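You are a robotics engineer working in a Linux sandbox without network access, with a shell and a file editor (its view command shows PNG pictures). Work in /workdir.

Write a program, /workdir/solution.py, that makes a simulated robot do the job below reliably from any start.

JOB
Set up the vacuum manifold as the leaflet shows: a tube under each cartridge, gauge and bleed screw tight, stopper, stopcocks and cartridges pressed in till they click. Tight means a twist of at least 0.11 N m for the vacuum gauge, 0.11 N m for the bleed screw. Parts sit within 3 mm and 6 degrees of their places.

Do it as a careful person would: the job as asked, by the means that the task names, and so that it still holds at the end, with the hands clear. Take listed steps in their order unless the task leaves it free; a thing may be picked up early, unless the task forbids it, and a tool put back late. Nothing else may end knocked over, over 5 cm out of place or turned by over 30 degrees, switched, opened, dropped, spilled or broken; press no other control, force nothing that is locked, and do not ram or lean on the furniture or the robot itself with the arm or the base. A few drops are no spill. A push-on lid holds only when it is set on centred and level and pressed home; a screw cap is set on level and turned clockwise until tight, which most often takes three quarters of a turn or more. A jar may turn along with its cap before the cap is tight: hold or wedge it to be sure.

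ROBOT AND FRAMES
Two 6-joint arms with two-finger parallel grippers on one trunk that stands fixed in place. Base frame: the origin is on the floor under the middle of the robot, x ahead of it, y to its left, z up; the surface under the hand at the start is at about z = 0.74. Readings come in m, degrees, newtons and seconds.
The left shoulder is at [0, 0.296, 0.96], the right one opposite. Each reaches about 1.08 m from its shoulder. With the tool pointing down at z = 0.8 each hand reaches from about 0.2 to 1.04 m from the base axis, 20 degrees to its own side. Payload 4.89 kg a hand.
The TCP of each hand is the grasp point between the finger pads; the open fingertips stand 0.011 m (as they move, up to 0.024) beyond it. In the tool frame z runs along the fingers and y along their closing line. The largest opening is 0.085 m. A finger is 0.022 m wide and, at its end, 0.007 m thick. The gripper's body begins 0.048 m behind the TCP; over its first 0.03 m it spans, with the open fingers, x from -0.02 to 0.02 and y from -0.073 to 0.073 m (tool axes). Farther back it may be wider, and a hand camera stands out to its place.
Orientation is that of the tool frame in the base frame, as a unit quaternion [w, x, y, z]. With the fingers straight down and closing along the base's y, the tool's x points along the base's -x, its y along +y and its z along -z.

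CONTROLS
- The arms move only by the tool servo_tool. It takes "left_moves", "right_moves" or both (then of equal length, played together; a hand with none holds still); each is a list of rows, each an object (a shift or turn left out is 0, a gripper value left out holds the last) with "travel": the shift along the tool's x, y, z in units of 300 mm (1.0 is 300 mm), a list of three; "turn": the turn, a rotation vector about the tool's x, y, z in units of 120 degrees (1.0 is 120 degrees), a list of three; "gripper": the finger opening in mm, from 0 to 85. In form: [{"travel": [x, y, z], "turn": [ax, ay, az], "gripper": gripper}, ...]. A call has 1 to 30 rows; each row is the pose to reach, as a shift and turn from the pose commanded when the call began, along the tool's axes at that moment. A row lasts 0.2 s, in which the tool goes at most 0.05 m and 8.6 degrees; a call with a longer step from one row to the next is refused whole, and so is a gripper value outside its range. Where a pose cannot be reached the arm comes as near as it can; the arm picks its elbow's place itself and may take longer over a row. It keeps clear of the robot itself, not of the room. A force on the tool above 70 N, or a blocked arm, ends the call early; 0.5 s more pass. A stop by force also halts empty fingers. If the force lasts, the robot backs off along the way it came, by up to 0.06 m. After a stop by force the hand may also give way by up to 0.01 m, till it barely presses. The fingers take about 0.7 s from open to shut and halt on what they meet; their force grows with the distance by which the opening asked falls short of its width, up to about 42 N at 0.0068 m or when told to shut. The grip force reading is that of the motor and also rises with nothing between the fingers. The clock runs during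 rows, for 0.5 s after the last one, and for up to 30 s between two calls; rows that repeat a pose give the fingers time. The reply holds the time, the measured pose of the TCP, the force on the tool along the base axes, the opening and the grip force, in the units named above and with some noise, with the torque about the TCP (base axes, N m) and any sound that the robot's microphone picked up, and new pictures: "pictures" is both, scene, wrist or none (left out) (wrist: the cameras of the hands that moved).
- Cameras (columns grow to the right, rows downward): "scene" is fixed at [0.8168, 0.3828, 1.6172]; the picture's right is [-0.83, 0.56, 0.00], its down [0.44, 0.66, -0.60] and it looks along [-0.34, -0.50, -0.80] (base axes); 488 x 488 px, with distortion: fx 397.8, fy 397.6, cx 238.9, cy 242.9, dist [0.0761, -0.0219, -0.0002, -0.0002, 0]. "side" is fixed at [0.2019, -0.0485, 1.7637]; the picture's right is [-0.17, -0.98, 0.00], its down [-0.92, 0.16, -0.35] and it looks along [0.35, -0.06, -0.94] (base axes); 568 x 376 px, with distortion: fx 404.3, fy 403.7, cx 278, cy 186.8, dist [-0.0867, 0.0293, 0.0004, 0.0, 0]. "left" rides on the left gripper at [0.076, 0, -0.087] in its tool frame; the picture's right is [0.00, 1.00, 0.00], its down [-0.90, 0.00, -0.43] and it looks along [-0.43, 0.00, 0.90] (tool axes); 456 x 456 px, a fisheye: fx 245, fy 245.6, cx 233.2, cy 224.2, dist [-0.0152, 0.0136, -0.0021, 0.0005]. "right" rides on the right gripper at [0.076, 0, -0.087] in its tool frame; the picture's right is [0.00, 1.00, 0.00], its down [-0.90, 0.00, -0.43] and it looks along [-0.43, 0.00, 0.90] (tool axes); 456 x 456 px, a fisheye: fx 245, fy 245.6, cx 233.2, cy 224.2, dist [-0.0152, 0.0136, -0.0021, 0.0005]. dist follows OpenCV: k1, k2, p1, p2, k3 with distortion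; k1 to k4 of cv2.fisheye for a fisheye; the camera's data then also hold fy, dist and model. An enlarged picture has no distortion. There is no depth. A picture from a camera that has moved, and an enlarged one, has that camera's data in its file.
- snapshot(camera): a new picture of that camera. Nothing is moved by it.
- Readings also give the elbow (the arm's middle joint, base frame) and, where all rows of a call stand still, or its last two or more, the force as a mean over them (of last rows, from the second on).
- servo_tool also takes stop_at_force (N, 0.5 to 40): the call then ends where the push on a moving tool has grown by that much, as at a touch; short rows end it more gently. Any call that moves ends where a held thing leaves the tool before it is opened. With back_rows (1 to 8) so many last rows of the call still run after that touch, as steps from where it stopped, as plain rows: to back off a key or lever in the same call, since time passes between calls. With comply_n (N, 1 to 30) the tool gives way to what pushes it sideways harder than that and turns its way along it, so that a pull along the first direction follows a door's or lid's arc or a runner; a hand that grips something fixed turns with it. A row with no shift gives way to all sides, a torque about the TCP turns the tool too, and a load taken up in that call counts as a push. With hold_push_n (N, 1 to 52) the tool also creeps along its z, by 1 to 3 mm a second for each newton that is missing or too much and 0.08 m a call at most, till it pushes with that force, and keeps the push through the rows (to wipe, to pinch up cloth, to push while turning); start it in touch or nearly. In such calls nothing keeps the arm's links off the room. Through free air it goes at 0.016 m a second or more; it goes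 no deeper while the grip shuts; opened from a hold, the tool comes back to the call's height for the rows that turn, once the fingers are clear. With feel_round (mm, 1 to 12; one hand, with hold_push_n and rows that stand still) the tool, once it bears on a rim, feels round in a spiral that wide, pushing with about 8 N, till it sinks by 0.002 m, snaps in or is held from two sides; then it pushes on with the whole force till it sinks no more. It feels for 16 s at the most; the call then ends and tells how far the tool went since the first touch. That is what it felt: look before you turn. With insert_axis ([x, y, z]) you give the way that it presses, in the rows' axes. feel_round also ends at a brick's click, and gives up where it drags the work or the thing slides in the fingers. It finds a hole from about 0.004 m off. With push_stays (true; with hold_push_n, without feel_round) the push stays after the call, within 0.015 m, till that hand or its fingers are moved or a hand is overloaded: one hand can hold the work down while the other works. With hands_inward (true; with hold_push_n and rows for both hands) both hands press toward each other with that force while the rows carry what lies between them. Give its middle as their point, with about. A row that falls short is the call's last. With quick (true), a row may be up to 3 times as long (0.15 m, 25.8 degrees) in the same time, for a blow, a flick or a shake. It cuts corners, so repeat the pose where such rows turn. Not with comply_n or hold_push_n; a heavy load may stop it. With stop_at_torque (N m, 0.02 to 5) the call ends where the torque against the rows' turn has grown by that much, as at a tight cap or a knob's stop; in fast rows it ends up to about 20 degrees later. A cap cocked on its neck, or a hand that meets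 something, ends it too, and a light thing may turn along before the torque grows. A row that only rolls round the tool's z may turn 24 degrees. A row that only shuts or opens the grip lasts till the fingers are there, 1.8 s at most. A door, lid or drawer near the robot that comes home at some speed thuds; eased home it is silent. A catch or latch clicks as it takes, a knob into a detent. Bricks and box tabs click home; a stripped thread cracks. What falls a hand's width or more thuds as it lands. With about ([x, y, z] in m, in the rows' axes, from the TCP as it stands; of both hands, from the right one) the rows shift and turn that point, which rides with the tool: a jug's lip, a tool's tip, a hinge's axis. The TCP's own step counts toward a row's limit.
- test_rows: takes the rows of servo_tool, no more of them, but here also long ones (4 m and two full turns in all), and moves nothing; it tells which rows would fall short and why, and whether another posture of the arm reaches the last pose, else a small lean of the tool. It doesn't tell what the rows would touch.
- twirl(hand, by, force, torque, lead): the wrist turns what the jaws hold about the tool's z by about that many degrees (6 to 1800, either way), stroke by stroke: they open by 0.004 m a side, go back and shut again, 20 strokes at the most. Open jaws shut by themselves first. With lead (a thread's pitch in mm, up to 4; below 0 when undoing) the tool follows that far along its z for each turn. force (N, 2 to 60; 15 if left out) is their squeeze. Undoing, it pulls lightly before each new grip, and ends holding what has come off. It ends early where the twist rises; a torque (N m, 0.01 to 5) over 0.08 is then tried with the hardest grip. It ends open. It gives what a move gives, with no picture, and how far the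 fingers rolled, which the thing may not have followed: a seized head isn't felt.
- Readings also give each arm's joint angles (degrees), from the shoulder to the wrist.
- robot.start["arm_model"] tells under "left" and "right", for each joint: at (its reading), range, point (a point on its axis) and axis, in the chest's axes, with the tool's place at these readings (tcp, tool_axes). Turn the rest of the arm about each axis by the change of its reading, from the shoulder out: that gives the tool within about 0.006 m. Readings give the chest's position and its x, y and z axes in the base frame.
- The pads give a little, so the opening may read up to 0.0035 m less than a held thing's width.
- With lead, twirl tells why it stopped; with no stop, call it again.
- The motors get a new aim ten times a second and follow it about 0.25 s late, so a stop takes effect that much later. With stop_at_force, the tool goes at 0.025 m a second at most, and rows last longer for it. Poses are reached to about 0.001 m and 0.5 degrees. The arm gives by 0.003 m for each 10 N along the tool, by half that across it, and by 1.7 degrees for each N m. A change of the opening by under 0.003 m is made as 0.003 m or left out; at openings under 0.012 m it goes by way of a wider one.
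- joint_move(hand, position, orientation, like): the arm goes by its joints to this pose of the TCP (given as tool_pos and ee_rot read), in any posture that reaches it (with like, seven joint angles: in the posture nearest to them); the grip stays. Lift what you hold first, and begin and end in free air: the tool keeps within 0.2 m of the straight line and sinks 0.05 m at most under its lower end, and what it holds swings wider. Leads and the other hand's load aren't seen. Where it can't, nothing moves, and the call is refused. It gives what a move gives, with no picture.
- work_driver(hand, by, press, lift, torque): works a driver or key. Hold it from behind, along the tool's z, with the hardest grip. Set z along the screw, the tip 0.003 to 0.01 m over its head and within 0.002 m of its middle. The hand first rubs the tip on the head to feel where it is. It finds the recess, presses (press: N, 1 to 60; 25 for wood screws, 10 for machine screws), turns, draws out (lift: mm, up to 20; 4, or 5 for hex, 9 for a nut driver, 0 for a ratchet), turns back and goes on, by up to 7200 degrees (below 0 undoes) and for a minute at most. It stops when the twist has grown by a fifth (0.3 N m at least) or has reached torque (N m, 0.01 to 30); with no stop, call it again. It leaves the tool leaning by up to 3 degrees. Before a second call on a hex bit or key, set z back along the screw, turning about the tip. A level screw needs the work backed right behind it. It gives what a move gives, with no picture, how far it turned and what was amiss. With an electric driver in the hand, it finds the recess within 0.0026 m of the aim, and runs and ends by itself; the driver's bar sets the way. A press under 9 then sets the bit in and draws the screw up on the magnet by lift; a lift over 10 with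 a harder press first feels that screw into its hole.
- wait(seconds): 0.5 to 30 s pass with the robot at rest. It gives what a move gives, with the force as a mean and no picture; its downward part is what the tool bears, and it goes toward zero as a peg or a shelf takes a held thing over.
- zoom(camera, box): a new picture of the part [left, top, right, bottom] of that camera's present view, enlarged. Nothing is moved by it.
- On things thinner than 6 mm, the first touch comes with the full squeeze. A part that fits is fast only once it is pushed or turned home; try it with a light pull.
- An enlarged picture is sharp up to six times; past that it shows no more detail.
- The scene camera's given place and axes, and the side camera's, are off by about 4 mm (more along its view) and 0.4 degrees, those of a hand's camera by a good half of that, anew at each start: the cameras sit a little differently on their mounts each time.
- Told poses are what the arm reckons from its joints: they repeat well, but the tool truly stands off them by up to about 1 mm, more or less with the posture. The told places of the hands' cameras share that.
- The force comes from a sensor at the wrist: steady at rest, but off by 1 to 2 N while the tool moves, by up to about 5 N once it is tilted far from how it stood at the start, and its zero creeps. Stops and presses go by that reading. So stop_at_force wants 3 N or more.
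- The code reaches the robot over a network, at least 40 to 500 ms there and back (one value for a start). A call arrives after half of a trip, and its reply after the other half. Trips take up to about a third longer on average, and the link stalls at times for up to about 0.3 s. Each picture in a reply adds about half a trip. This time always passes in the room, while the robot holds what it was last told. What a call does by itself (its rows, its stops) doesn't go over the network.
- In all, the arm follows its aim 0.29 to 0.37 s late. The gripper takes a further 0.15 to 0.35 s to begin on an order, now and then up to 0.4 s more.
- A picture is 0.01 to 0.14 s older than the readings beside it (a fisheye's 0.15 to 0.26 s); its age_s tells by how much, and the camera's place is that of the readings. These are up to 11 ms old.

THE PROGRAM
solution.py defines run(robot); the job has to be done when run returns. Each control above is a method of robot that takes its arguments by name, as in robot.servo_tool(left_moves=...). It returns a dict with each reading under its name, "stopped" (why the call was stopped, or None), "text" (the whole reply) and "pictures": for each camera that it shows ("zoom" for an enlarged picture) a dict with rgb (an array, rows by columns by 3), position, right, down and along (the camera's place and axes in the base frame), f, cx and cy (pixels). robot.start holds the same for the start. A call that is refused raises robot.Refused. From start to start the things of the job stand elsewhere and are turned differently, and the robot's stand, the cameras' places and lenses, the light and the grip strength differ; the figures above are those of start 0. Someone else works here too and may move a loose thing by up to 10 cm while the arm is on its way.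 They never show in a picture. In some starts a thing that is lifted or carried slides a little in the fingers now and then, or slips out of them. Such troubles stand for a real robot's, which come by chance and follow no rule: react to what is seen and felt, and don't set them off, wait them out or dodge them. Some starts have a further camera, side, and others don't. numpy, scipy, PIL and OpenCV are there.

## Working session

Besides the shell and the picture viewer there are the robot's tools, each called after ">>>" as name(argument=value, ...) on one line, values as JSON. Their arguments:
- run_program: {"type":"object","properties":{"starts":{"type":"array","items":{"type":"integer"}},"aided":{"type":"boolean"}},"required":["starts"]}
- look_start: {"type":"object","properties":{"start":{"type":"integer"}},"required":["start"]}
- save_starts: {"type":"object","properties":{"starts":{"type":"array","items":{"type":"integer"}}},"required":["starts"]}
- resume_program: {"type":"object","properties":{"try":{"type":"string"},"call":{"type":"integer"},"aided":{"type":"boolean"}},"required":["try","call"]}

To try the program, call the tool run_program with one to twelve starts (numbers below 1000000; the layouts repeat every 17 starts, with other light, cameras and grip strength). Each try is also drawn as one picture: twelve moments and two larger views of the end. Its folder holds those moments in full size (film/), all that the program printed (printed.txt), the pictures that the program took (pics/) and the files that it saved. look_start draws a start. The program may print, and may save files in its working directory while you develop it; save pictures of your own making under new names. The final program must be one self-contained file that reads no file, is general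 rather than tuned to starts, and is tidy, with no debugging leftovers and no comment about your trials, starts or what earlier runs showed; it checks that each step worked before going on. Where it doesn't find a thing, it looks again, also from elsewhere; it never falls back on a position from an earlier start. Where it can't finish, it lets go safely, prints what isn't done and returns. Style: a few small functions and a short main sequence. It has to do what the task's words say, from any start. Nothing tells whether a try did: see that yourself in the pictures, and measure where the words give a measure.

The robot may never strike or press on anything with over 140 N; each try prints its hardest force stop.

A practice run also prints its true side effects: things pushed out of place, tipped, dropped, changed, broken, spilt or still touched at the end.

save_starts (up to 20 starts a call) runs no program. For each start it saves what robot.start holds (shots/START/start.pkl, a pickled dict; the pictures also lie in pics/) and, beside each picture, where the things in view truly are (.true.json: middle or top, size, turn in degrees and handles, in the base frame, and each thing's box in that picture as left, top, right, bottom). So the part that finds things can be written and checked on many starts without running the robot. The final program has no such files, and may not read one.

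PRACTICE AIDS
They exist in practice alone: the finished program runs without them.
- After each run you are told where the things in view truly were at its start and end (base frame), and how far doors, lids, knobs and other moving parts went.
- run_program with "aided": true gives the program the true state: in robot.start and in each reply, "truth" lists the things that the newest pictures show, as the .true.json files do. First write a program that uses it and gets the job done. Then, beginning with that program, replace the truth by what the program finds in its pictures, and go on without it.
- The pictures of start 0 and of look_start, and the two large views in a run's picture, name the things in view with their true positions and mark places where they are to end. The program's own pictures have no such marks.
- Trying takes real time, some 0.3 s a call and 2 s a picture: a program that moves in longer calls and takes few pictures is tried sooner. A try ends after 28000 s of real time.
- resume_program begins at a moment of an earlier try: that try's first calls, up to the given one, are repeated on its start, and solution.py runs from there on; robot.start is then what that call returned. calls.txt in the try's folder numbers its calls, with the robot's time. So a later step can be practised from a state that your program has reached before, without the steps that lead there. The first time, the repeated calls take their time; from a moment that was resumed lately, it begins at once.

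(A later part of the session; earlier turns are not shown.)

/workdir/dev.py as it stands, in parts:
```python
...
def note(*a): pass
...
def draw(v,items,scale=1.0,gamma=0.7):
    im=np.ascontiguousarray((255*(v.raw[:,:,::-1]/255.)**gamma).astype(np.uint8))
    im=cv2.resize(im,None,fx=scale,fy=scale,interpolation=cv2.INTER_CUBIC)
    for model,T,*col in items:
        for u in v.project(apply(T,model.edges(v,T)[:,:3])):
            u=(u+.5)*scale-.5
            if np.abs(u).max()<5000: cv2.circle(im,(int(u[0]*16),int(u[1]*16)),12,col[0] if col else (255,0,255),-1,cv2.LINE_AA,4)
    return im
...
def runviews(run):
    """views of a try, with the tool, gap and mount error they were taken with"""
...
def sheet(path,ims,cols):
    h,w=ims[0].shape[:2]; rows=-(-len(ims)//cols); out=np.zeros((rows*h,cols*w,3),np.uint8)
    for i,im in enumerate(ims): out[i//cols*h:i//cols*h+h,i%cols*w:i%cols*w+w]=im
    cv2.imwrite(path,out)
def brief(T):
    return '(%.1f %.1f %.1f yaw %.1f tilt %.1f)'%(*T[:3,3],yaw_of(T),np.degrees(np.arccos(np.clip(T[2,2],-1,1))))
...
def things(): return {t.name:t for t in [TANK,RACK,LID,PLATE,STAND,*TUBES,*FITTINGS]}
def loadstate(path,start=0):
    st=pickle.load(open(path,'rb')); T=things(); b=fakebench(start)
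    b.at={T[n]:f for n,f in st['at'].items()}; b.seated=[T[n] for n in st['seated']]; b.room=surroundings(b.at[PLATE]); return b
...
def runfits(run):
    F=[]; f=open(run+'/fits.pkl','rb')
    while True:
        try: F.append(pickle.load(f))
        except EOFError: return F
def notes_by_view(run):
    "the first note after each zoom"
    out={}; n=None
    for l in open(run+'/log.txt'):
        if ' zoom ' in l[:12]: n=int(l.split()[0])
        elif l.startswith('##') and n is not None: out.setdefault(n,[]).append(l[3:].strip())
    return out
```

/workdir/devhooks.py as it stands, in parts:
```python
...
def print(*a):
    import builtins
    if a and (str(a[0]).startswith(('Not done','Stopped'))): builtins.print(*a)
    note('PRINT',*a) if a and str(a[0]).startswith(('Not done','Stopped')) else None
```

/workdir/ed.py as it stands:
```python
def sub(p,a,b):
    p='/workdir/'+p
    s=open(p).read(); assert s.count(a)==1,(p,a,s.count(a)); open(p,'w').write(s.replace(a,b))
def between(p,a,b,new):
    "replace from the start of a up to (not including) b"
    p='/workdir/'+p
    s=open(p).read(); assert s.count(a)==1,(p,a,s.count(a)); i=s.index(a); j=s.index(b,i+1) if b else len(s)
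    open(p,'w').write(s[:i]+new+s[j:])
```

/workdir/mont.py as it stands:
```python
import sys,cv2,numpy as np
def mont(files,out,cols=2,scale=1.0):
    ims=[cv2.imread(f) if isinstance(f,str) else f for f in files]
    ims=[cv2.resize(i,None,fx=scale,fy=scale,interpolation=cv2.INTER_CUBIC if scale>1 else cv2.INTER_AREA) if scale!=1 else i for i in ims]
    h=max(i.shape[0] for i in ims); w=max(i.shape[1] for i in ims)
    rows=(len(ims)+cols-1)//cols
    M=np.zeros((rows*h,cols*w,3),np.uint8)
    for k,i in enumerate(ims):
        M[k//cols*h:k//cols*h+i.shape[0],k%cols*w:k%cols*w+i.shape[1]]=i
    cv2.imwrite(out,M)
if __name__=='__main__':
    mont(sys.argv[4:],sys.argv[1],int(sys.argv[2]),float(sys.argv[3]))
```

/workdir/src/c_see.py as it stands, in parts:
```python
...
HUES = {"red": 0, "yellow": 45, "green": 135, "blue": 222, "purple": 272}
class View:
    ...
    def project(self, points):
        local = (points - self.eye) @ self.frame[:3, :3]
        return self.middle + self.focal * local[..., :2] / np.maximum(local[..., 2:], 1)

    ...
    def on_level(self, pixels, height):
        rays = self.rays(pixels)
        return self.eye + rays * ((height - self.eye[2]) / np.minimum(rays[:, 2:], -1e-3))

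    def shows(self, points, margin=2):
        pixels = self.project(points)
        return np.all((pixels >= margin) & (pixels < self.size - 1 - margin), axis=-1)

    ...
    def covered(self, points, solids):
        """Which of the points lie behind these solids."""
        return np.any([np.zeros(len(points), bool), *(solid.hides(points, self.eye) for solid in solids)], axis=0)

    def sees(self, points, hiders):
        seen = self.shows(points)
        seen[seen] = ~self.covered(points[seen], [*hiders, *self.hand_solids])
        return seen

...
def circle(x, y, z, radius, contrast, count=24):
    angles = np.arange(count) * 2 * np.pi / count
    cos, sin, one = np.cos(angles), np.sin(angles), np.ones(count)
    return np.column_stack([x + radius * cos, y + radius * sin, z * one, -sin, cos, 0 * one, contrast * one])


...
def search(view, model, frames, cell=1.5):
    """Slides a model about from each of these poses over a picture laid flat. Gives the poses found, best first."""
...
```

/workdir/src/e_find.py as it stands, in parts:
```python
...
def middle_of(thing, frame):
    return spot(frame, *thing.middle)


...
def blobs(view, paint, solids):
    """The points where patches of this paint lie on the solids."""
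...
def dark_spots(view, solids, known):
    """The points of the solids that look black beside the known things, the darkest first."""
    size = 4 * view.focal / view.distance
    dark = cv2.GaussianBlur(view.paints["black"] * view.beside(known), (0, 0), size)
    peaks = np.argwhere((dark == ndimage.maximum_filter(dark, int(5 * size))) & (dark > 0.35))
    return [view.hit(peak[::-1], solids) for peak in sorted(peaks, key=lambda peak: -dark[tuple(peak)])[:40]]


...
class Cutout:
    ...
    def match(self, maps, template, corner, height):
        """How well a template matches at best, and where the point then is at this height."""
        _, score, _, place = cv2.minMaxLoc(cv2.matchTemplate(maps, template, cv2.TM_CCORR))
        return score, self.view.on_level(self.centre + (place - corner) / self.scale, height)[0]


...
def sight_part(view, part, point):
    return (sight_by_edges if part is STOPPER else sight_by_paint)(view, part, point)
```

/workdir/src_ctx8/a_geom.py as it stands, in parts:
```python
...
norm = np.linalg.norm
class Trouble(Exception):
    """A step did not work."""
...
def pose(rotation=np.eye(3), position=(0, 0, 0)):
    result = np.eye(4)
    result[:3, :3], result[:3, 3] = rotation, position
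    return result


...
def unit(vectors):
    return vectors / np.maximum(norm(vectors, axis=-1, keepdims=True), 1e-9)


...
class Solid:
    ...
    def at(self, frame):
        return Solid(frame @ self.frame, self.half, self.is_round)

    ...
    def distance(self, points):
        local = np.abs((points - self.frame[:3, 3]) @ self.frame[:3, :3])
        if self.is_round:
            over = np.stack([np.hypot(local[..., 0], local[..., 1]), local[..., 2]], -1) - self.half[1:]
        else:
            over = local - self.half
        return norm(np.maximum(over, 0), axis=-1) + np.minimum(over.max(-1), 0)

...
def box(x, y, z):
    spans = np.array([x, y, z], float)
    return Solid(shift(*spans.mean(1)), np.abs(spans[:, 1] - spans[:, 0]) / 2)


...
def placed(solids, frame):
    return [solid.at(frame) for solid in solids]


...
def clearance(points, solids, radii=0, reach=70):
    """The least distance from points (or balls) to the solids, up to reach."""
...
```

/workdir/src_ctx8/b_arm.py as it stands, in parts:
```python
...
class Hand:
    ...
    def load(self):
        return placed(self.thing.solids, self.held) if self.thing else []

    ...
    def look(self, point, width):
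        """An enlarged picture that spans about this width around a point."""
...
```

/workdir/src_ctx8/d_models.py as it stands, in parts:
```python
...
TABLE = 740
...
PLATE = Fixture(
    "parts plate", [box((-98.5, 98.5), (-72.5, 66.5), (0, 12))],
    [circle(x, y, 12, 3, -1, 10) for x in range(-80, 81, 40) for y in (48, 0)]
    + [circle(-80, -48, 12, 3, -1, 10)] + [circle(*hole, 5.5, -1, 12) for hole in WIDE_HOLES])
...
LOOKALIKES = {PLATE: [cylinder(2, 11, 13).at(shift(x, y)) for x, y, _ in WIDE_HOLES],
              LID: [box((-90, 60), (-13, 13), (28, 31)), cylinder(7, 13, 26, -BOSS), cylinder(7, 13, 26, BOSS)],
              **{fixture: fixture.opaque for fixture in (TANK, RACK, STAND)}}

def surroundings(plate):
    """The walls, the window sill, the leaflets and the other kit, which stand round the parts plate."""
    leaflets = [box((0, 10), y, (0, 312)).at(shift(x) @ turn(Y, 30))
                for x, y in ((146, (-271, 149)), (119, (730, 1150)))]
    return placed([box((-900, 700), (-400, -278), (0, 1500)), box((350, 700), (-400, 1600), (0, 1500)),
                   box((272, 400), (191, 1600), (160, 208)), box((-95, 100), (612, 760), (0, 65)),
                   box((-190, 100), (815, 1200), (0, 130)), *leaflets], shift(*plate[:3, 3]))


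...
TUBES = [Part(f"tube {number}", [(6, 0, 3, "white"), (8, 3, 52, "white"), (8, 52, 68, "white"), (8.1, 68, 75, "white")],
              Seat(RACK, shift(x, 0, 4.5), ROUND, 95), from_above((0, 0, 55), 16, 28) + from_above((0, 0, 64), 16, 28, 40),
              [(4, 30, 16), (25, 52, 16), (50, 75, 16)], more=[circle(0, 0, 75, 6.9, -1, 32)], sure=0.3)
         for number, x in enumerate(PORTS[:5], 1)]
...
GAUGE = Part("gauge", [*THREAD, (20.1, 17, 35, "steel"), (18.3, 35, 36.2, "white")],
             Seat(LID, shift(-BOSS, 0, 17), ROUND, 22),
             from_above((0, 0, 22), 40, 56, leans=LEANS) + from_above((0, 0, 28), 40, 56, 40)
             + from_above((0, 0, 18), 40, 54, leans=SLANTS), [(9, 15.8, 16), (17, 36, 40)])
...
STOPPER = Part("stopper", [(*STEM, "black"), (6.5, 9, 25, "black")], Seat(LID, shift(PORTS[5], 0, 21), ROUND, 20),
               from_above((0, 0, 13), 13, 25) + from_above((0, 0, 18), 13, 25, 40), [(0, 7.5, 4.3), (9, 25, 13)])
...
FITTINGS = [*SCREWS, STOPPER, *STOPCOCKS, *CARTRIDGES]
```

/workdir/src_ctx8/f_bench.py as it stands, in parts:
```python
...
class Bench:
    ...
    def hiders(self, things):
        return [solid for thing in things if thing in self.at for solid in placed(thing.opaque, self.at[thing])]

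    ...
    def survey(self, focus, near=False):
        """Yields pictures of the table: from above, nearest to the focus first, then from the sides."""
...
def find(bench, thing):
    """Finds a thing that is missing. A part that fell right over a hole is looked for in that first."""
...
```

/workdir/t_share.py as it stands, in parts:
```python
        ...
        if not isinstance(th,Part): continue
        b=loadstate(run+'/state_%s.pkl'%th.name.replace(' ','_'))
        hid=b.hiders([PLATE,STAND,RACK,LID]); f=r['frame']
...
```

```bash
cd /workdir; cat t_sight.py; cat devhooks.py; ls runs | tail -40 | tr '\n' ' '; cat src/a_geom.py | sed -n 1,164p
```

```text
from dev import *
import re
old=sight_fixture
def new(view, fixture, level):
    def shown(frame):
        return view.shows(apply(frame, fixture.marks[:, :3])).mean()
    centre, middle = shift(*fixture.marks[:, :3].mean(0)), view.on_level(view.middle, level)[0]
    guesses = search(view, fixture, [flat(*middle, yaw) for yaw in range(0, 360, 4)])[:3]
    guesses += [guesses[0] @ centre @ turn(Z, 180) @ inv(centre)] + [guesses[0] @ shift(x) for x in (-38, -28, 28, 38)]
    best=0,None
    for guess in guesses:
        if shown(guess) > 0.6:
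            frame, score = fit([view], fixture, guess, ON_LEVEL, (5, 4, 2.5))
            frame, score = fit([view], fixture, frame, UPRIGHT, (2.5, 1.5, 1))
            frame = flat(*view.on_level(view.project(frame[:3, 3]), level)[0], yaw_of(frame))
            best = max(best, (score, frame), key=lambda item: item[0])
    return best, (shown(best[1]) if best[0] else 0)
for run in sys.argv[1:]:
    V=runviews('runs/'+run); N=notes_by_view('runs/'+run)
    for v in V[:14]:
        for l in N.get(v.n,[]):
            m=re.match(r'sight (lid|rack|tank|tube stand|parts plate) ([0-9.]+)',l)
            if m and float(m[2])>0.4:
                fx=things()[m[1]]
                (s,f),sh=new(v,fx,TABLE)
                if abs(s-float(m[2]))>0.03 or sh<0.9: print(run,v.n,l,'->','%.2f'%s,brief(f),'shown %.2f'%sh)
import pickle, base64, time, traceback, re
np.set_printoptions(precision=2, suppress=True, linewidth=200)
STATE=None
_S={'t':0,'n':0,'pic':0}
def _log(s):
    with open('log.txt','a') as f: f.write(s+'\n')
def note(*a):
    _log('## '+' '.join(('%.2f'%x if isinstance(x,float) else str(x)) for x in a))
def brief(T):
    return '(%.1f %.1f %.1f yaw %.1f tilt %.1f)'%(*T[:3,3],yaw_of(T),np.degrees(np.arccos(np.clip(T[2,2],-1,1))))
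def trace(hand,control,args,reply):
    _S['n']+=1; _S['t']=reply['time_s']
    a={k:(len(v) if k.endswith('_moves') else v) for k,v in args.items()}
    extra=[l for l in reply['text'].split('\n') if not re.match(r'(time_s|left_|right_|chest|left joints allow|right joints allow)',l) and l.strip()]
    _log('%d %.1fs %s %s %s -> %s gap %.1f F%s T%s %s %s'%(_S['n'],reply['time_s'],hand.name[0],control[:5],' '.join('%s=%s'%(k.replace('left_','').replace('right_',''),v) for k,v in a.items()),brief(hand.tool),hand.gap,hand.force.round(1),hand.torque.round(2),reply['stopped'] or '',' | '.join(extra)[:400]))
def keep(view,picture):
    _S['n']+=1; _S['pic']+=1; view.number=_S['n']
    _log('%d zoom %s f=%.0f'%(_S['n'],view.hand.name[0],view.focal))
    with open('views.pkl','ab') as f: pickle.dump(dict(n=_S['n'],hand=view.hand.name,distance=view.distance,tool=view.hand.tool,gap=view.hand.gap,eye=view.hand.eye,told=view.told,other=(view.hand.other.tool,view.hand.other.gap)),f)
STOP=None
def delta(axes,a,b):
    "b against a in axes"
    d=inv(axes)@b@inv(a)@axes
    return 'd[%.1f %.1f %.1f | %.1f %.1f %.1f]'%(*d[:3,3],*Rotation.from_matrix(d[:3,:3]).as_rotvec(degrees=True))
def show(views,thing,frame):
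    with open('fits.pkl','ab') as f: pickle.dump(dict(views=[v.number for v in views],thing=thing.name,frame=frame),f)
def _things(): return {t.name:t for t in [TANK,RACK,LID,PLATE,STAND,*TUBES,*FITTINGS]}
def checkpoint(bench,thing):
    st=dict(n=_S['n'],at={t.name:f for t,f in bench.at.items()},lost={t.name:f for t,f in bench.lost.items()},seated=[t.name for t in bench.seated],mount=[h.eye for h in bench.hands])
    pickle.dump(st,open('state_%s.pkl'%thing.name.replace(' ','_'),'wb'))
    note('=====',thing.name,'call',_S['n'],'t',float(_S['t']))
    if STOP==thing.name: raise Trouble('dev stop')
def restore(bench):
    if not STATE: return False
    st=pickle.loads(base64.b64decode(STATE)); T=_things(); _S['n']=st['n']+3
    bench.at={T[n]:f for n,f in st['at'].items()}; bench.lost.update({T[n]:f for n,f in st.get('lost',{}).items()})
    bench.seated=[T[n] for n in st['seated']]; bench.in_stand=[t for t in TUBES if t not in bench.seated]
    for h,m in zip(bench.hands,st['mount']): h.eye=m
    bench.room=surroundings(bench.at[PLATE]); return True
_calibrate,_find_everything=calibrate,find_everything
def calibrate(bench):
    if not restore(bench): _calibrate(bench)
def find_everything(bench):
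    if not STATE: _find_everything(bench)
def print(*a):
    import builtins
    if a and (str(a[0]).startswith(('Not done','Stopped'))): builtins.print(*a)
    note('PRINT',*a) if a and str(a[0]).startswith(('Not done','Stopped')) else None
023_start0 023_start1 023_start2 023_start3 023_start4 023_start5 023_start6 023_start7 023_start8 024_start0 025_start0 026_start3 026_start6 027_start0 028_start10 028_start11 028_start12 028_start13 028_start14 028_start15 028_start16 028_start18 028_start19 028_start20 028_start21 028_start9 029_start24 029_start37 030_start22 030_start23 030_start25 030_start26 030_start28 030_start31 030_start32 030_start33 030_start34 030_start35 030_start36 030_start41 """Sets up the vacuum manifold: rack, tubes, lid, gauge, bleed screw, stopper, stopcocks, cartridges.

Lengths are in mm, angles in degrees, poses are 4 x 4 matrices in the base frame. Everything is
found with the hand cameras. A part that lies on its side is picked up by one hand and passed to
the other, which takes it from its top end and puts it in.
"""
import functools
import itertools
from collections import namedtuple

import cv2
import numpy as np
from scipy import fft, ndimage
from scipy.spatial.transform import Rotation

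X, Y, Z = np.eye(3)
inv = np.linalg.inv
norm = np.linalg.norm


class Trouble(Exception):
    """A step did not work."""


# ---------------------------------------------------------------- poses and solids

def pose(rotation=np.eye(3), position=(0, 0, 0)):
    result = np.eye(4)
    result[:3, :3], result[:3, 3] = rotation, position
    return result


def shift(x=0, y=0, z=0):
    return pose(position=(x, y, z))


def turn(axis, degrees):
    return pose(Rotation.from_rotvec(np.multiply(axis, degrees), degrees=True).as_matrix())


def flat(x, y, z, yaw):
    return shift(x, y, z) @ turn(Z, yaw)


def yaw_of(frame):
    return np.degrees(np.arctan2(frame[1, 0], frame[0, 0]))


def spin_of(frame):
    return Rotation.from_matrix(frame[:3, :3]).as_rotvec(degrees=True)


def angle_between(a, b):
    return np.degrees(np.arccos(np.clip((np.sum(a[:3, :3] * b[:3, :3]) - 1) / 2, -1, 1)))


def apply(frame, points):
    return np.asarray(points, float) @ np.swapaxes(frame[..., :3, :3], -1, -2) + frame[..., None, :3, 3]


def spot(frame, x=0, y=0, z=0):
    return frame[:3, :3] @ (x, y, z) + frame[:3, 3]


def unit(vectors):
    return vectors / np.maximum(norm(vectors, axis=-1, keepdims=True), 1e-9)


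def tilt_of(frame):
    return np.degrees(np.arccos(np.clip(frame[2, 2], -1, 1)))


def apart(a, b):
    return norm(a[:3, 3] - b[:3, 3])


def between(a, b, share):
    """The pose this share of the way from a to b."""
    change = inv(a) @ b
    return a @ shift(*change[:3, 3] * share) @ turn(spin_of(change), share)


def frame_along(z, x_hint, position=(0, 0, 0)):
    """The pose with this z axis whose x axis is nearest to the hint."""
    z = unit(np.asarray(z, float))
    y = unit(np.cross(z, np.add(x_hint, (1e-6, 2e-6, 0))))
    return pose(np.column_stack([np.cross(y, z), y, z]), position)


DOWN = turn(Y, 180)


class Solid:
    """A box, or a cylinder along its z, given by its middle and half sizes."""

    def __init__(self, frame, half, is_round=False):
        self.frame, self.half, self.is_round = frame, np.array(half, float), is_round

    def at(self, frame):
        return Solid(frame @ self.frame, self.half, self.is_round)

    def points(self):
        return apply(self.frame, surface(tuple(self.half), self.is_round))

    def distance(self, points):
        local = np.abs((points - self.frame[:3, 3]) @ self.frame[:3, :3])
        if self.is_round:
            over = np.stack([np.hypot(local[..., 0], local[..., 1]), local[..., 2]], -1) - self.half[1:]
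        else:
            over = local - self.half
        return norm(np.maximum(over, 0), axis=-1) + np.minimum(over.max(-1), 0)

    def hides(self, points, eye):
        """Which of the points lie behind the solid, seen from the eye."""
        start, way = (points - self.frame[:3, 3]) @ self.frame[:3, :3], (eye - points) @ self.frame[:3, :3] + 1e-9
        half = self.half - 0.25
        enter, leave = np.sort([(-half - start) / way, (half - start) / way], axis=0)
        if self.is_round:
            square, cross, radial = ((a[:, :2] * b[:, :2]).sum(1) for a, b in ((way, way), (start, way), (start, start)))
            root = np.sqrt(np.maximum(cross ** 2 - square * (radial - half[0] ** 2), 0))
            enter[:, 0], leave[:, 0] = (-cross - root) / square, (-cross + root) / square
        return np.maximum(enter.max(1), 1.5 / norm(way, axis=1)) < np.minimum(leave.min(1), 1)


@functools.cache
def surface(half, is_round):
    """Points spread over a cylinder's side or along a box's edges."""
    x, y, z = (np.linspace(-h, h, int(np.clip(h // 5, 1, 4)) * 2 + 1) for h in half)
    if is_round:
        ring = np.radians(np.arange(0, 360, 30))
        return np.array([(half[0] * np.cos(a), half[0] * np.sin(a), h) for a in ring for h in z])
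    return np.array([p for p in itertools.product(x, y, z) if np.isclose(np.abs(p), half).sum() > 1])


def box(x, y, z):
    spans = np.array([x, y, z], float)
    return Solid(shift(*spans.mean(1)), np.abs(spans[:, 1] - spans[:, 0]) / 2)


def cylinder(radius, low, high, x=0):
    return Solid(shift(x, 0, (low + high) / 2), (radius, radius, (high - low) / 2), True)


def placed(solids, frame):
    return [solid.at(frame) for solid in solids]


def skin(solids):
    return np.vstack([solid.points for solid in solids])


def clearance(points, solids, radii=0, reach=70):
    """The least distance from points (or balls) to the solids, up to reach."""
    points = np.asarray(points)
    cloud = points.reshape(-1, 3)
    low, high = cloud.min(0), cloud.max(0)
    least = reach
    for solid in solids:
        if solid.distance((low + high) / 2) - norm(high - low) / 2 - np.max(radii) < least:
            least = min(least, (solid.distance(points) - radii).min())
    return least
```

```bash
cd /workdir; cat > /tmp/e1.py <<'EOF'
from ed import *
between('src/f_bench.py','def sightings(bench, view, parts):','def find(bench, thing):','''def leads(bench, view, parts):
    """Yields which part a patch in a picture may be, with a picture of it and a point that it rests near."""
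    fixed = [thing for thing in bench.at if thing not in parts]
    ground = [box((0, 2000), (-2000, 2000), (0, TABLE)), *bench.room, *bench.hiders(fixed)]
    known = bench.hiders(thing for thing in fixed if isinstance(thing, Part))
    known += [solid for fixture, marks in LOOKALIKES.items() if fixture in bench.at for solid in placed(marks, bench.at[fixture])]

    def likely(point, height):
        on_room = clearance([point], bench.room) < 3 and point[2] > TABLE + height
        return point[0] > 260 and not (on_room or clearance([point], known) < 3 or view.covered(point[None], view.hand_solids)[0])

    for paint in (*HUES, "white"):
        suspects = [part for part in parts if paint in part.paints and (paint != "white" or part in (GAUGE, *TUBES))]
        for point in blobs(view, paint, ground) if suspects else ():
            yield from ((part, view, point) for part in suspects if likely(point, 40 if paint in HUES else 12))
    if STOPPER in parts:
        for point in [point for point in dark_spots(view, ground, known) if likely(point, 12)][:4]:
            yield STOPPER, view.hand.look(point, 70), point


def sightings(bench, view, parts):
    """The small parts that a picture seems to show, each as score, part and pose."""
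    found, taken = [], []
    for part, picture, point in leads(bench, view, parts):
        score, frame = sight_part(picture, part, point)
        if score > 0:
            score -= sum(doubt for other, place, doubt in bench.doubts
                         if other is part and norm(middle_of(part, frame) - place) < 12)
            found.append((score - 0.25 * (1 + unit(point - view.eye)[2]), part, frame))
    for score, part, frame in sorted(found, key=lambda item: -item[0]):
        if clearance([middle_of(part, frame)], taken) > 5:
            taken += placed(part.solids, frame)
            note('  sight', part.name, float(score), brief(frame))  # DEV
            yield score, part, frame


def find_parts(bench, wanted, focus, near=False):
    """Looks over the table until these small parts are surely found, or for a while if the first one is."""
    held = [hand.thing for hand in bench.hands]
    parts = [part for part in dict.fromkeys([*wanted, *FITTINGS]) if part not in bench.seated + held]
    best = {part: 0.66 if part in bench.at else 0.52 for part in parts}
    for count, view in enumerate(bench.survey(focus, near), 1):
        for score, part, frame in list(sightings(bench, view, parts)):
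            if score > best[part]:
                best[part], bench.at[part] = score, frame
        if all(best[part] >= 0.66 for part in wanted) or count >= 6 and wanted[0] in bench.at:
            return
    raise Trouble(f"the {wanted[0].name} was not found")


''')
EOF
cat ed.py; python3 /tmp/e1.py; sed -n 118,175p src/f_bench.py | head -80
cat > t_dark.py <<'EOF'
from dev import *
import re
T=things()
for run in sys.argv[1:]:
    path='runs/'+run
    V=runviews(path); N=notes_by_view(path); F=runfits(path)
    st=pickle.load(open(path+'/state_rack.pkl','rb'))
    good=[]
    for l in open(path+'/log.txt'):
        m=re.match(r'## measure stopper ([0-9.]+) \d+ \(([-0-9.]+) ([-0-9.]+) ([-0-9.]+)',l)
        if m and float(m[1])>0.6: good.append(np.array([float(m[2]),float(m[3]),float(m[4])]))
    b=loadstate(path+'/state_rack.pkl')
    seen=b.at.get(STOPPER)
    true=good[0] if good else None
    fixed=[t for t in b.at if t not in FITTINGS]
    ground = [box((0, 2000), (-2000, 2000), (0, TABLE)), *b.room, *b.hiders(fixed)]
    known = b.hiders(thing for thing in fixed if isinstance(thing, Part))
    known += [solid for fixture, marks in LOOKALIKES.items() if fixture in b.at for solid in placed(marks, b.at[fixture])]
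    print(run,'true',true,'sighted',seen is not None and brief(seen))
    if true is None: continue
    for v in V:
        if v.n>st['n']: break
        if not any(l.startswith('sight') and re.search('stop|cart|gauge|bleed',l) for l in N.get(v.n,[])): continue
        t=time.time()
        def likely(point,height):
            on_room = clearance([point], b.room) < 3 and point[2] > TABLE + height
            return point[0] > 260 and not (on_room or clearance([point], known) < 3 or v.covered(point[None], v.hand_solids)[0])
        P=[p for p in dark_spots(v,ground,known) if likely(p,12)]
        d=[norm((p-true)[:2]) for p in P]
        print('   ',v.n,'%.1fs'%(time.time()-t),'shown',v.sees(true[None],[])[0],'n',len(P),'rank',[(i,int(x)) for i,x in enumerate(d) if x<28])
EOF
python3 t_dark.py $(ls runs | grep -E '^030')
```

```text
def sub(p,a,b):
    p='/workdir/'+p
    s=open(p).read(); assert s.count(a)==1,(p,a,s.count(a)); open(p,'w').write(s.replace(a,b))
def between(p,a,b,new):
    "replace from the start of a up to (not including) b"
    p='/workdir/'+p
    s=open(p).read(); assert s.count(a)==1,(p,a,s.count(a)); i=s.index(a); j=s.index(b,i+1) if b else len(s)
    open(p,'w').write(s[:i]+new+s[j:])
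            if score > model.sure:
                wanted.remove(fixture)
                bench.update(fixture, frame)
        if not wanted:
            return
    raise Trouble(f"the {wanted[0].name} was not found")


def leads(bench, view, parts):
    """Yields which part a patch in a picture may be, with a picture of it and a point that it rests near."""
    fixed = [thing for thing in bench.at if thing not in parts]
    ground = [box((0, 2000), (-2000, 2000), (0, TABLE)), *bench.room, *bench.hiders(fixed)]
    known = bench.hiders(thing for thing in fixed if isinstance(thing, Part))
    known += [solid for fixture, marks in LOOKALIKES.items() if fixture in bench.at for solid in placed(marks, bench.at[fixture])]

    def likely(point, height):
        on_room = clearance([point], bench.room) < 3 and point[2] > TABLE + height
        return point[0] > 260 and not (on_room or clearance([point], known) < 3 or view.covered(point[None], view.hand_solids)[0])

    for paint in (*HUES, "white"):
        suspects = [part for part in parts if paint in part.paints and (paint != "white" or part in (GAUGE, *TUBES))]
        for point in blobs(view, paint, ground) if suspects else ():
            yield from ((part, view, point) for part in suspects if likely(point, 40 if paint in HUES else 12))
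    if STOPPER in parts:
        for point in [point for point in dark_spots(view, ground, known) if likely(point, 12)][:4]:
            yield STOPPER, view.hand.look(point, 70), point


def sightings(bench, view, parts):
    """The small parts that a picture seems to show, each as score, part and pose."""
    found, taken = [], []
    for part, picture, point in leads(bench, view, parts):
        score, frame = sight_part(picture, part, point)
        if score > 0:
            score -= sum(doubt for other, place, doubt in bench.doubts
                         if other is part and norm(middle_of(part, frame) - place) < 12)
            found.append((score - 0.25 * (1 + unit(point - view.eye)[2]), part, frame))
    for score, part, frame in sorted(found, key=lambda item: -item[0]):
        if clearance([middle_of(part, frame)], taken) > 5:
            taken += placed(part.solids, frame)
            note('  sight', part.name, float(score), brief(frame))  # DEV
            yield score, part, frame


def find_parts(bench, wanted, focus, near=False):
    """Looks over the table until these small parts are surely found, or for a while if the first one is."""
    held = [hand.thing for hand in bench.hands]
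    parts = [part for part in dict.fromkeys([*wanted, *FITTINGS]) if part not in bench.seated + held]
    best = {part: 0.66 if part in bench.at else 0.52 for part in parts}
    for count, view in enumerate(bench.survey(focus, near), 1):
        for score, part, frame in list(sightings(bench, view, parts)):
            if score > best[part]:
                best[part], bench.at[part] = score, frame
        if all(best[part] >= 0.66 for part in wanted) or count >= 6 and wanted[0] in bench.at:
            return
    raise Trouble(f"the {wanted[0].name} was not found")


030_start22 true [ 644.  -474.3  746.6] sighted (640.4 -476.1 746.6 yaw 82.8 tilt 90.0)
    20 0.9s shown True n 28 rank [(0, 18)]
    22 0.8s shown True n 19 rank [(0, 17)]
    24 0.8s shown True n 27 rank [(0, 19)]
    26 0.4s shown False n 7 rank [(0, 10)]
030_start23 true [ 574.7 -208.   746.3] sighted (573.5 -208.7 746.5 yaw 72.2 tilt 90.0)
    20 0.8s shown True n 24 rank [(0, 15)]
    22 0.8s shown True n 21 rank [(0, 14)]
    24 0.9s shown True n 32 rank [(0, 13)]
    26 0.5s shown True n 10 rank [(0, 10)]
    28 0.5s shown True n 19 rank [(16, 5)]
    30 0.4s shown True n 7 rank [(2, 13)]
030_start25 true None sighted (624.2 -192.6 746.5 yaw 127.6 tilt 90.0)
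030_start26 true [ 764.7 -167.6  747.6] sighted (762.0 -168.1 746.5 yaw -13.0 tilt 90.0)
    20 0.8s shown True n 18 rank [(0, 18)]
    22 0.9s shown True n 25 rank [(0, 18)]
    24 0.7s shown False n 10 rank []
    26 0.5s shown True n 12 rank [(0, 15)]
    28 0.6s shown True n 21 rank [(7, 18)]
030_start28 true [ 764.3 -306.8  744.5] sighted (763.7 -307.8 743.0 yaw -0.0 tilt 0.1)
    36 0.8s shown True n 19 rank [(0, 1)]
    38 0.8s shown True n 27 rank [(0, 2)]
    40 0.8s shown True n 30 rank [(3, 3)]
    42 0.5s shown True n 15 rank [(0, 4)]
030_start31 true [ 553.  -244.2  745.5] sighted (553.9 -244.0 746.5 yaw -134.1 tilt 90.0)
    22 0.8s shown False n 19 rank [(0, 11)]
    24 0.8s shown True n 9 rank [(0, 15)]
    26 0.8s shown True n 34 rank [(1, 15)]
030_start32 true [ 925.  -445.6  745.9] sighted (925.8 -445.6 746.5 yaw -8.7 tilt 90.0)
    22 0.8s shown True n 13 rank [(0, 14)]
    24 0.8s shown True n 9 rank [(0, 15)]
    26 0.9s shown True n 35 rank [(0, 9)]
    28 0.7s shown False n 29 rank []
    30 0.6s shown False n 12 rank []
030_start33 true [ 457.3 -283.3  747. ] sighted (507.6 -222.1 746.5 yaw -10.2 tilt 90.0)
    22 0.9s shown True n 23 rank []
    24 0.9s shown True n 22 rank []
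    26 0.9s shown True n 22 rank []
    28 0.4s shown True n 6 rank []
    30 0.6s shown False n 22 rank []
    32 0.3s shown True n 3 rank []
030_start34 true [ 495.8 -333.4  747.2] sighted (495.8 -336.4 746.5 yaw -82.2 tilt 90.0)
    20 0.8s shown True n 22 rank [(0, 9)]
    22 0.8s shown True n 22 rank [(0, 10)]
    24 0.8s shown True n 16 rank [(0, 9)]
030_start35 true [ 534.3 -416.7  745.9] sighted (533.5 -416.9 746.6 yaw -132.6 tilt 90.0)
    20 0.9s shown True n 23 rank [(0, 12)]
    22 0.8s shown False n 21 rank [(0, 18), (1, 7)]
    24 0.7s shown True n 18 rank [(1, 14)]
    26 0.4s shown True n 8 rank [(0, 11)]
    28 0.6s shown False n 22 rank []
    30 0.5s shown True n 12 rank [(0, 18)]
030_start36 true [ 781.2 -443.6  747.6] sighted (494.4 -54.8 756.4 yaw -75.3 tilt 24.9)
    22 0.8s shown True n 16 rank [(1, 13)]
    24 0.8s shown True n 18 rank [(2, 11)]
    26 0.5s shown True n 15 rank [(0, 22)]
    28 0.4s shown False n 13 rank []
    30 0.5s shown False n 21 rank []
    32 0.5s shown False n 15 rank []
030_start41 true [ 731.7 -451.9  746.6] sighted (732.5 -452.7 746.5 yaw 62.3 tilt 90.1)
    24 0.8s shown True n 25 rank [(0, 18)]
    26 0.8s shown True n 14 rank [(0, 16)]
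    28 0.8s shown True n 33 rank [(1, 19)]
    30 0.6s shown True n 26 rank [(2, 13), (3, 23)]
    32 0.5s shown False n 12 rank []
```

```bash
cd /workdir; cat > t_dark2.py <<'EOF'
from dev import *
path='runs/'+sys.argv[1]; true=np.array([*map(float,sys.argv[3].split(',')),746])
V=runviews(path); N=notes_by_view(path)
b=loadstate(path+'/state_%s.pkl'%sys.argv[2]); st=pickle.load(open(path+'/state_%s.pkl'%sys.argv[2],'rb'))
fixed=[t for t in b.at if t not in FITTINGS or t in b.seated]
ground = [box((0, 2000), (-2000, 2000), (0, TABLE)), *b.room, *b.hiders(fixed)]
known = b.hiders(thing for thing in fixed if isinstance(thing, Part))
known += [solid for fixture, marks in LOOKALIKES.items() if fixture in b.at for solid in placed(marks, b.at[fixture])]
ims=[]
for v in V:
    if v.n<st['n'] or v.n>st['n']+int(sys.argv[4]) or v.focal>900 or not v.shows(true[None])[0]: continue
    def likely(point,height):
        on_room = clearance([point], b.room) < 3 and point[2] > TABLE + height
        return point[0] > 260 and not (on_room or clearance([point], known) < 3 or v.covered(point[None], v.hand_solids)[0])
    A=dark_spots(v,ground,known)
    P=[p for p in A if likely(p,12)]
    d=[norm(v.project(p)-v.project(true))*norm(true-v.eye)/v.focal for p in P]
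    d0=[norm(v.project(p)-v.project(true))*norm(true-v.eye)/v.focal for p in A]
    print('   ',v.n,'f %.0f'%v.focal,'seen',v.sees(true[None],known)[0],'n',len(P),'rank',[(i,int(x)) for i,x in enumerate(d) if x<25],'unfiltered',[(i,int(x),A[i].round()) for i,x in enumerate(d0) if x<25])
    im=draw(v,[],.8)
    for i,p in enumerate(P[:6]):
        u=v.project(p)*.8; cv2.circle(im,tuple(int(a) for a in u),9,(0,255,255),1); cv2.putText(im,str(i),(int(u[0])+9,int(u[1])),0,.5,(0,255,255),1)
    u=v.project(true)*.8; cv2.circle(im,tuple(int(a) for a in u),14,(255,0,255),1); cv2.putText(im,str(v.n),(5,20),0,.7,(0,255,255),2)
    ims.append(im)
sheet('v/a.png',ims[:12],4)
EOF
python3 t_dark2.py 030_start25 stopper 657,-130 70
```

```text
    283 f 241 seen True n 9 rank [(1, 8)] unfiltered [(1, 8, array([ 652., -124.,  740.]))]
    285 f 258 seen True n 8 rank [(3, 7)] unfiltered [(3, 7, array([ 653., -125.,  740.]))]
    287 f 259 seen False n 14 rank [] unfiltered []
    289 f 258 seen True n 6 rank [(2, 7)] unfiltered [(2, 7, array([ 652., -127.,  740.]))]
    291 f 256 seen True n 22 rank [(0, 10)] unfiltered [(0, 10, array([ 652., -126.,  740.]))]
    295 f 258 seen False n 25 rank [] unfiltered []
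    300 f 258 seen True n 6 rank [(0, 11)] unfiltered [(0, 11, array([ 651., -127.,  740.]))]
    305 f 259 seen True n 15 rank [(0, 5)] unfiltered [(0, 5, array([ 654., -125.,  740.]))]
    318 f 256 seen False n 15 rank [] unfiltered []
    320 f 258 seen True n 11 rank [(2, 11)] unfiltered [(3, 11, array([ 652., -124.,  740.]))]
    332 f 256 seen True n 5 rank [(0, 10)] unfiltered [(0, 10, array([ 651., -129.,  740.]))]
    335 f 258 seen True n 4 rank [(0, 9)] unfiltered [(0, 9, array([ 652., -129.,  740.]))]
    342 f 256 seen True n 3 rank [(0, 7)] unfiltered [(0, 7, array([ 654., -130.,  740.]))]
```

View /workdir/v/a.png

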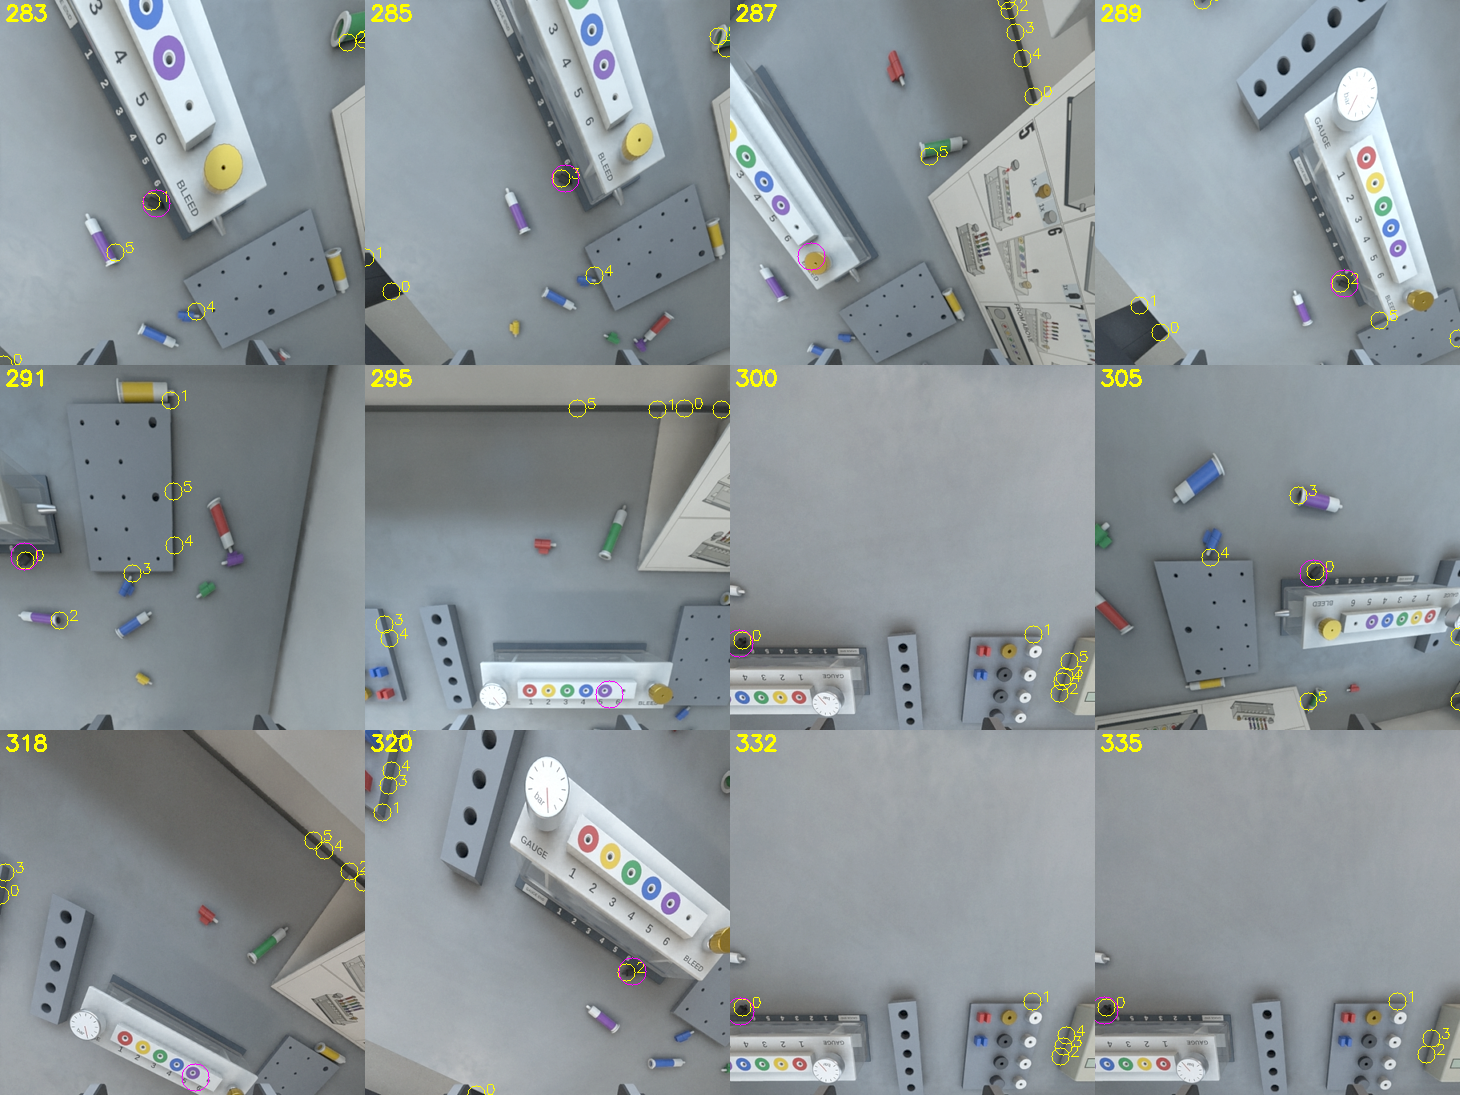

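```bash
cd /workdir; cat > /tmp/t.py <<'EOF'
from dev import *
path='runs/030_start25'; V={v.n:v for v in runviews(path)}; b=loadstate(path+'/state_stopper.pkl')
print(brief(b.at[PLATE]))
for n,px in ((285,[(0,250),(100,360)]),(289,[(0,235),(110,360)]),(320,[(0,335),(150,360)]),(295,[(50,45),(280,47)]),(291,[(290,360),(330,10)])):
    print(n,V[n].on_level(np.array(px)/.8,740).round())
for r in sorted(glob.glob('runs/030_*')+glob.glob('runs/028_*')):
    try: st=pickle.load(open(r+'/state_rack.pkl','rb'))
    except: continue
    p=st['at']['parts plate'][:3,3]; P=np.array([f[:3,3] for n,f in st['at'].items() if things()[n] in FITTINGS])
    print(r,p.round(),'abs x',P[:,0].min().round(),'rel',(P-p).min(0).round()[:2],(P-p).max(0).round()[:2],'stand',(st['at']['tube stand'][:3,3]-p).round()[:2])
EOF
PYTHONPATH=. python3 /tmp/t.py
```

```text
Traceback (most recent call last):
  File "/tmp/t.py", line 1, in <module>
    from dev import *
  File "/workdir/dev.py", line 2, in <module>
    import numpy as np, cv2
ModuleNotFoundError: No module named 'cv2'
```

```bash
cd /workdir; echo $PYTHONPATH; cp /tmp/t.py t_tmp.py; python3 t_tmp.py
```

```text
(734.4 -304.5 740.0 yaw 0.1 tilt 0.0)
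285 [[ 282.  -43.  740.]
 [ 297. -325.  740.]]
289 [[ 301.  175.  740.]
 [ 313. -136.  740.]]
320 [[225. 245. 740.]
 [329. -61. 740.]]
295 [[1083.  187.  740.]
 [1082. -131.  740.]]
291 [[ 326. -641.  740.]
 [ 866. -589.  740.]]
runs/028_start10 [ 734. -305.  740.] abs x 487.0 rel [-247. -165.] [142. 345.] stand [-120.  470.]
runs/028_start11 [ 688. -350.  740.] abs x 401.0 rel [-287. -125.] [115. 219.] stand [ -9. 533.]
runs/028_start12 [ 733. -305.  740.] abs x 482.0 rel [-251. -176.] [187. 320.] stand [ 35. 532.]
runs/028_start13 [ 733. -305.  740.] abs x 459.0 rel [-274. -186.] [112. 210.] stand [ 34. 502.]
runs/028_start14 [ 734. -304.  740.] abs x 482.0 rel [-252. -226.] [191. 327.] stand [ 25. 533.]
runs/028_start15 [ 835. -303.  740.] abs x 556.0 rel [-279. -172.] [216. 363.] stand [ 36. 515.]
runs/028_start16 [ 630. -303.  740.] abs x 407.0 rel [-224. -165.] [280. 330.] stand [ 34. 489.]
runs/028_start18 [ 634. -304.  740.] abs x 448.0 rel [-187. -176.] [186. 246.] stand [ 35. 502.]
runs/028_start19 [ 685. -353.  740.] abs x 400.0 rel [-284. -208.] [269. 292.] stand [-10. 531.]
runs/028_start20 [ 733. -304.  740.] abs x 456.0 rel [-278. -201.] [161. 355.] stand [ -3. 501.]
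runs/028_start21 [ 634. -305.  740.] abs x 356.0 rel [-279. -153.] [106. 131.] stand [-86. 524.]
runs/028_start9 [ 632. -307.  740.] abs x 415.0 rel [-216. -196.] [194. 333.] stand [-83. 533.]
runs/030_start22 [ 635. -304.  740.] abs x 318.0 rel [-317. -172.] [113. 138.] stand [ 96. 503.]
runs/030_start23 [ 684. -305.  740.] abs x 494.0 rel [-190. -178.] [245. 354.] stand [ 63. 466.]
runs/030_start25 [ 734. -304.  740.] abs x 431.0 rel [-304. -169.] [241. 294.] stand [ -0. 493.]
runs/030_start26 [ 634. -302.  740.] abs x 412.0 rel [-222. -198.] [192. 333.] stand [-85. 529.]
runs/030_start28 [ 684. -354.  740.] abs x 402.0 rel [-282. -128.] [120. 219.] stand [ -6. 538.]
runs/030_start31 [ 734. -305.  740.] abs x 483.0 rel [-251. -224.] [191. 327.] stand [ 26. 534.]
runs/030_start32 [ 835. -306.  740.] abs x 554.0 rel [-282. -169.] [214. 366.] stand [ 36. 517.]
runs/030_start33 [ 634. -305.  740.] abs x 410.0 rel [-225. -155.] [259. 305.] stand [ 28. 491.]
runs/030_start34 [ 632. -305.  740.] abs x 399.0 rel [-233. -147.] [170. 163.] stand [-73. 503.]
runs/030_start35 [ 635. -304.  740.] abs x 447.0 rel [-188. -176.] [185. 245.] stand [ 36. 502.]
runs/030_start36 [ 684. -353.  740.] abs x 399.0 rel [-285. -207.] [269. 299.] stand [ -9. 531.]
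runs/030_start41 [ 734. -305.  740.] abs x 418.0 rel [-316. -161.] [236. 274.] stand [-50. 527.]
```

```bash
cd /workdir; cat > /tmp/e2.py <<'EOF'
from ed import *
sub('src/d_models.py','''def surroundings(plate):''','''# The stretch of table where the parts of this kit may lie, from the parts plate.
WORKTOP = box((-390, 338), (-270, 600), (-10, 200))


def surroundings(plate):''')
sub('src/f_bench.py','''        on_room = clearance([point], bench.room) < 3 and point[2] > TABLE + height
        return point[0] > 260 and not (on_room or clearance([point], known) < 3 or view.covered(point[None], view.hand_solids)[0])
''','''        return not (WORKTOP.distance(point - bench.at[PLATE][:3, 3]) > 0 or clearance([point], known) < 3
                    or clearance([point], bench.room) < 3 and point[2] > TABLE + height
                    or view.covered(point[None], view.hand_solids)[0])
''')
sub('src/f_bench.py','''        for score, part, frame in list(sightings(bench, view, parts)):
''','''        sought = [part for part in parts if part is not STOPPER or best[part] < 0.66 and (part in wanted or part in bench.at)]
        for score, part, frame in list(sightings(bench, view, parts)):
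''')
EOF
echo skip
```

```text
skip
```

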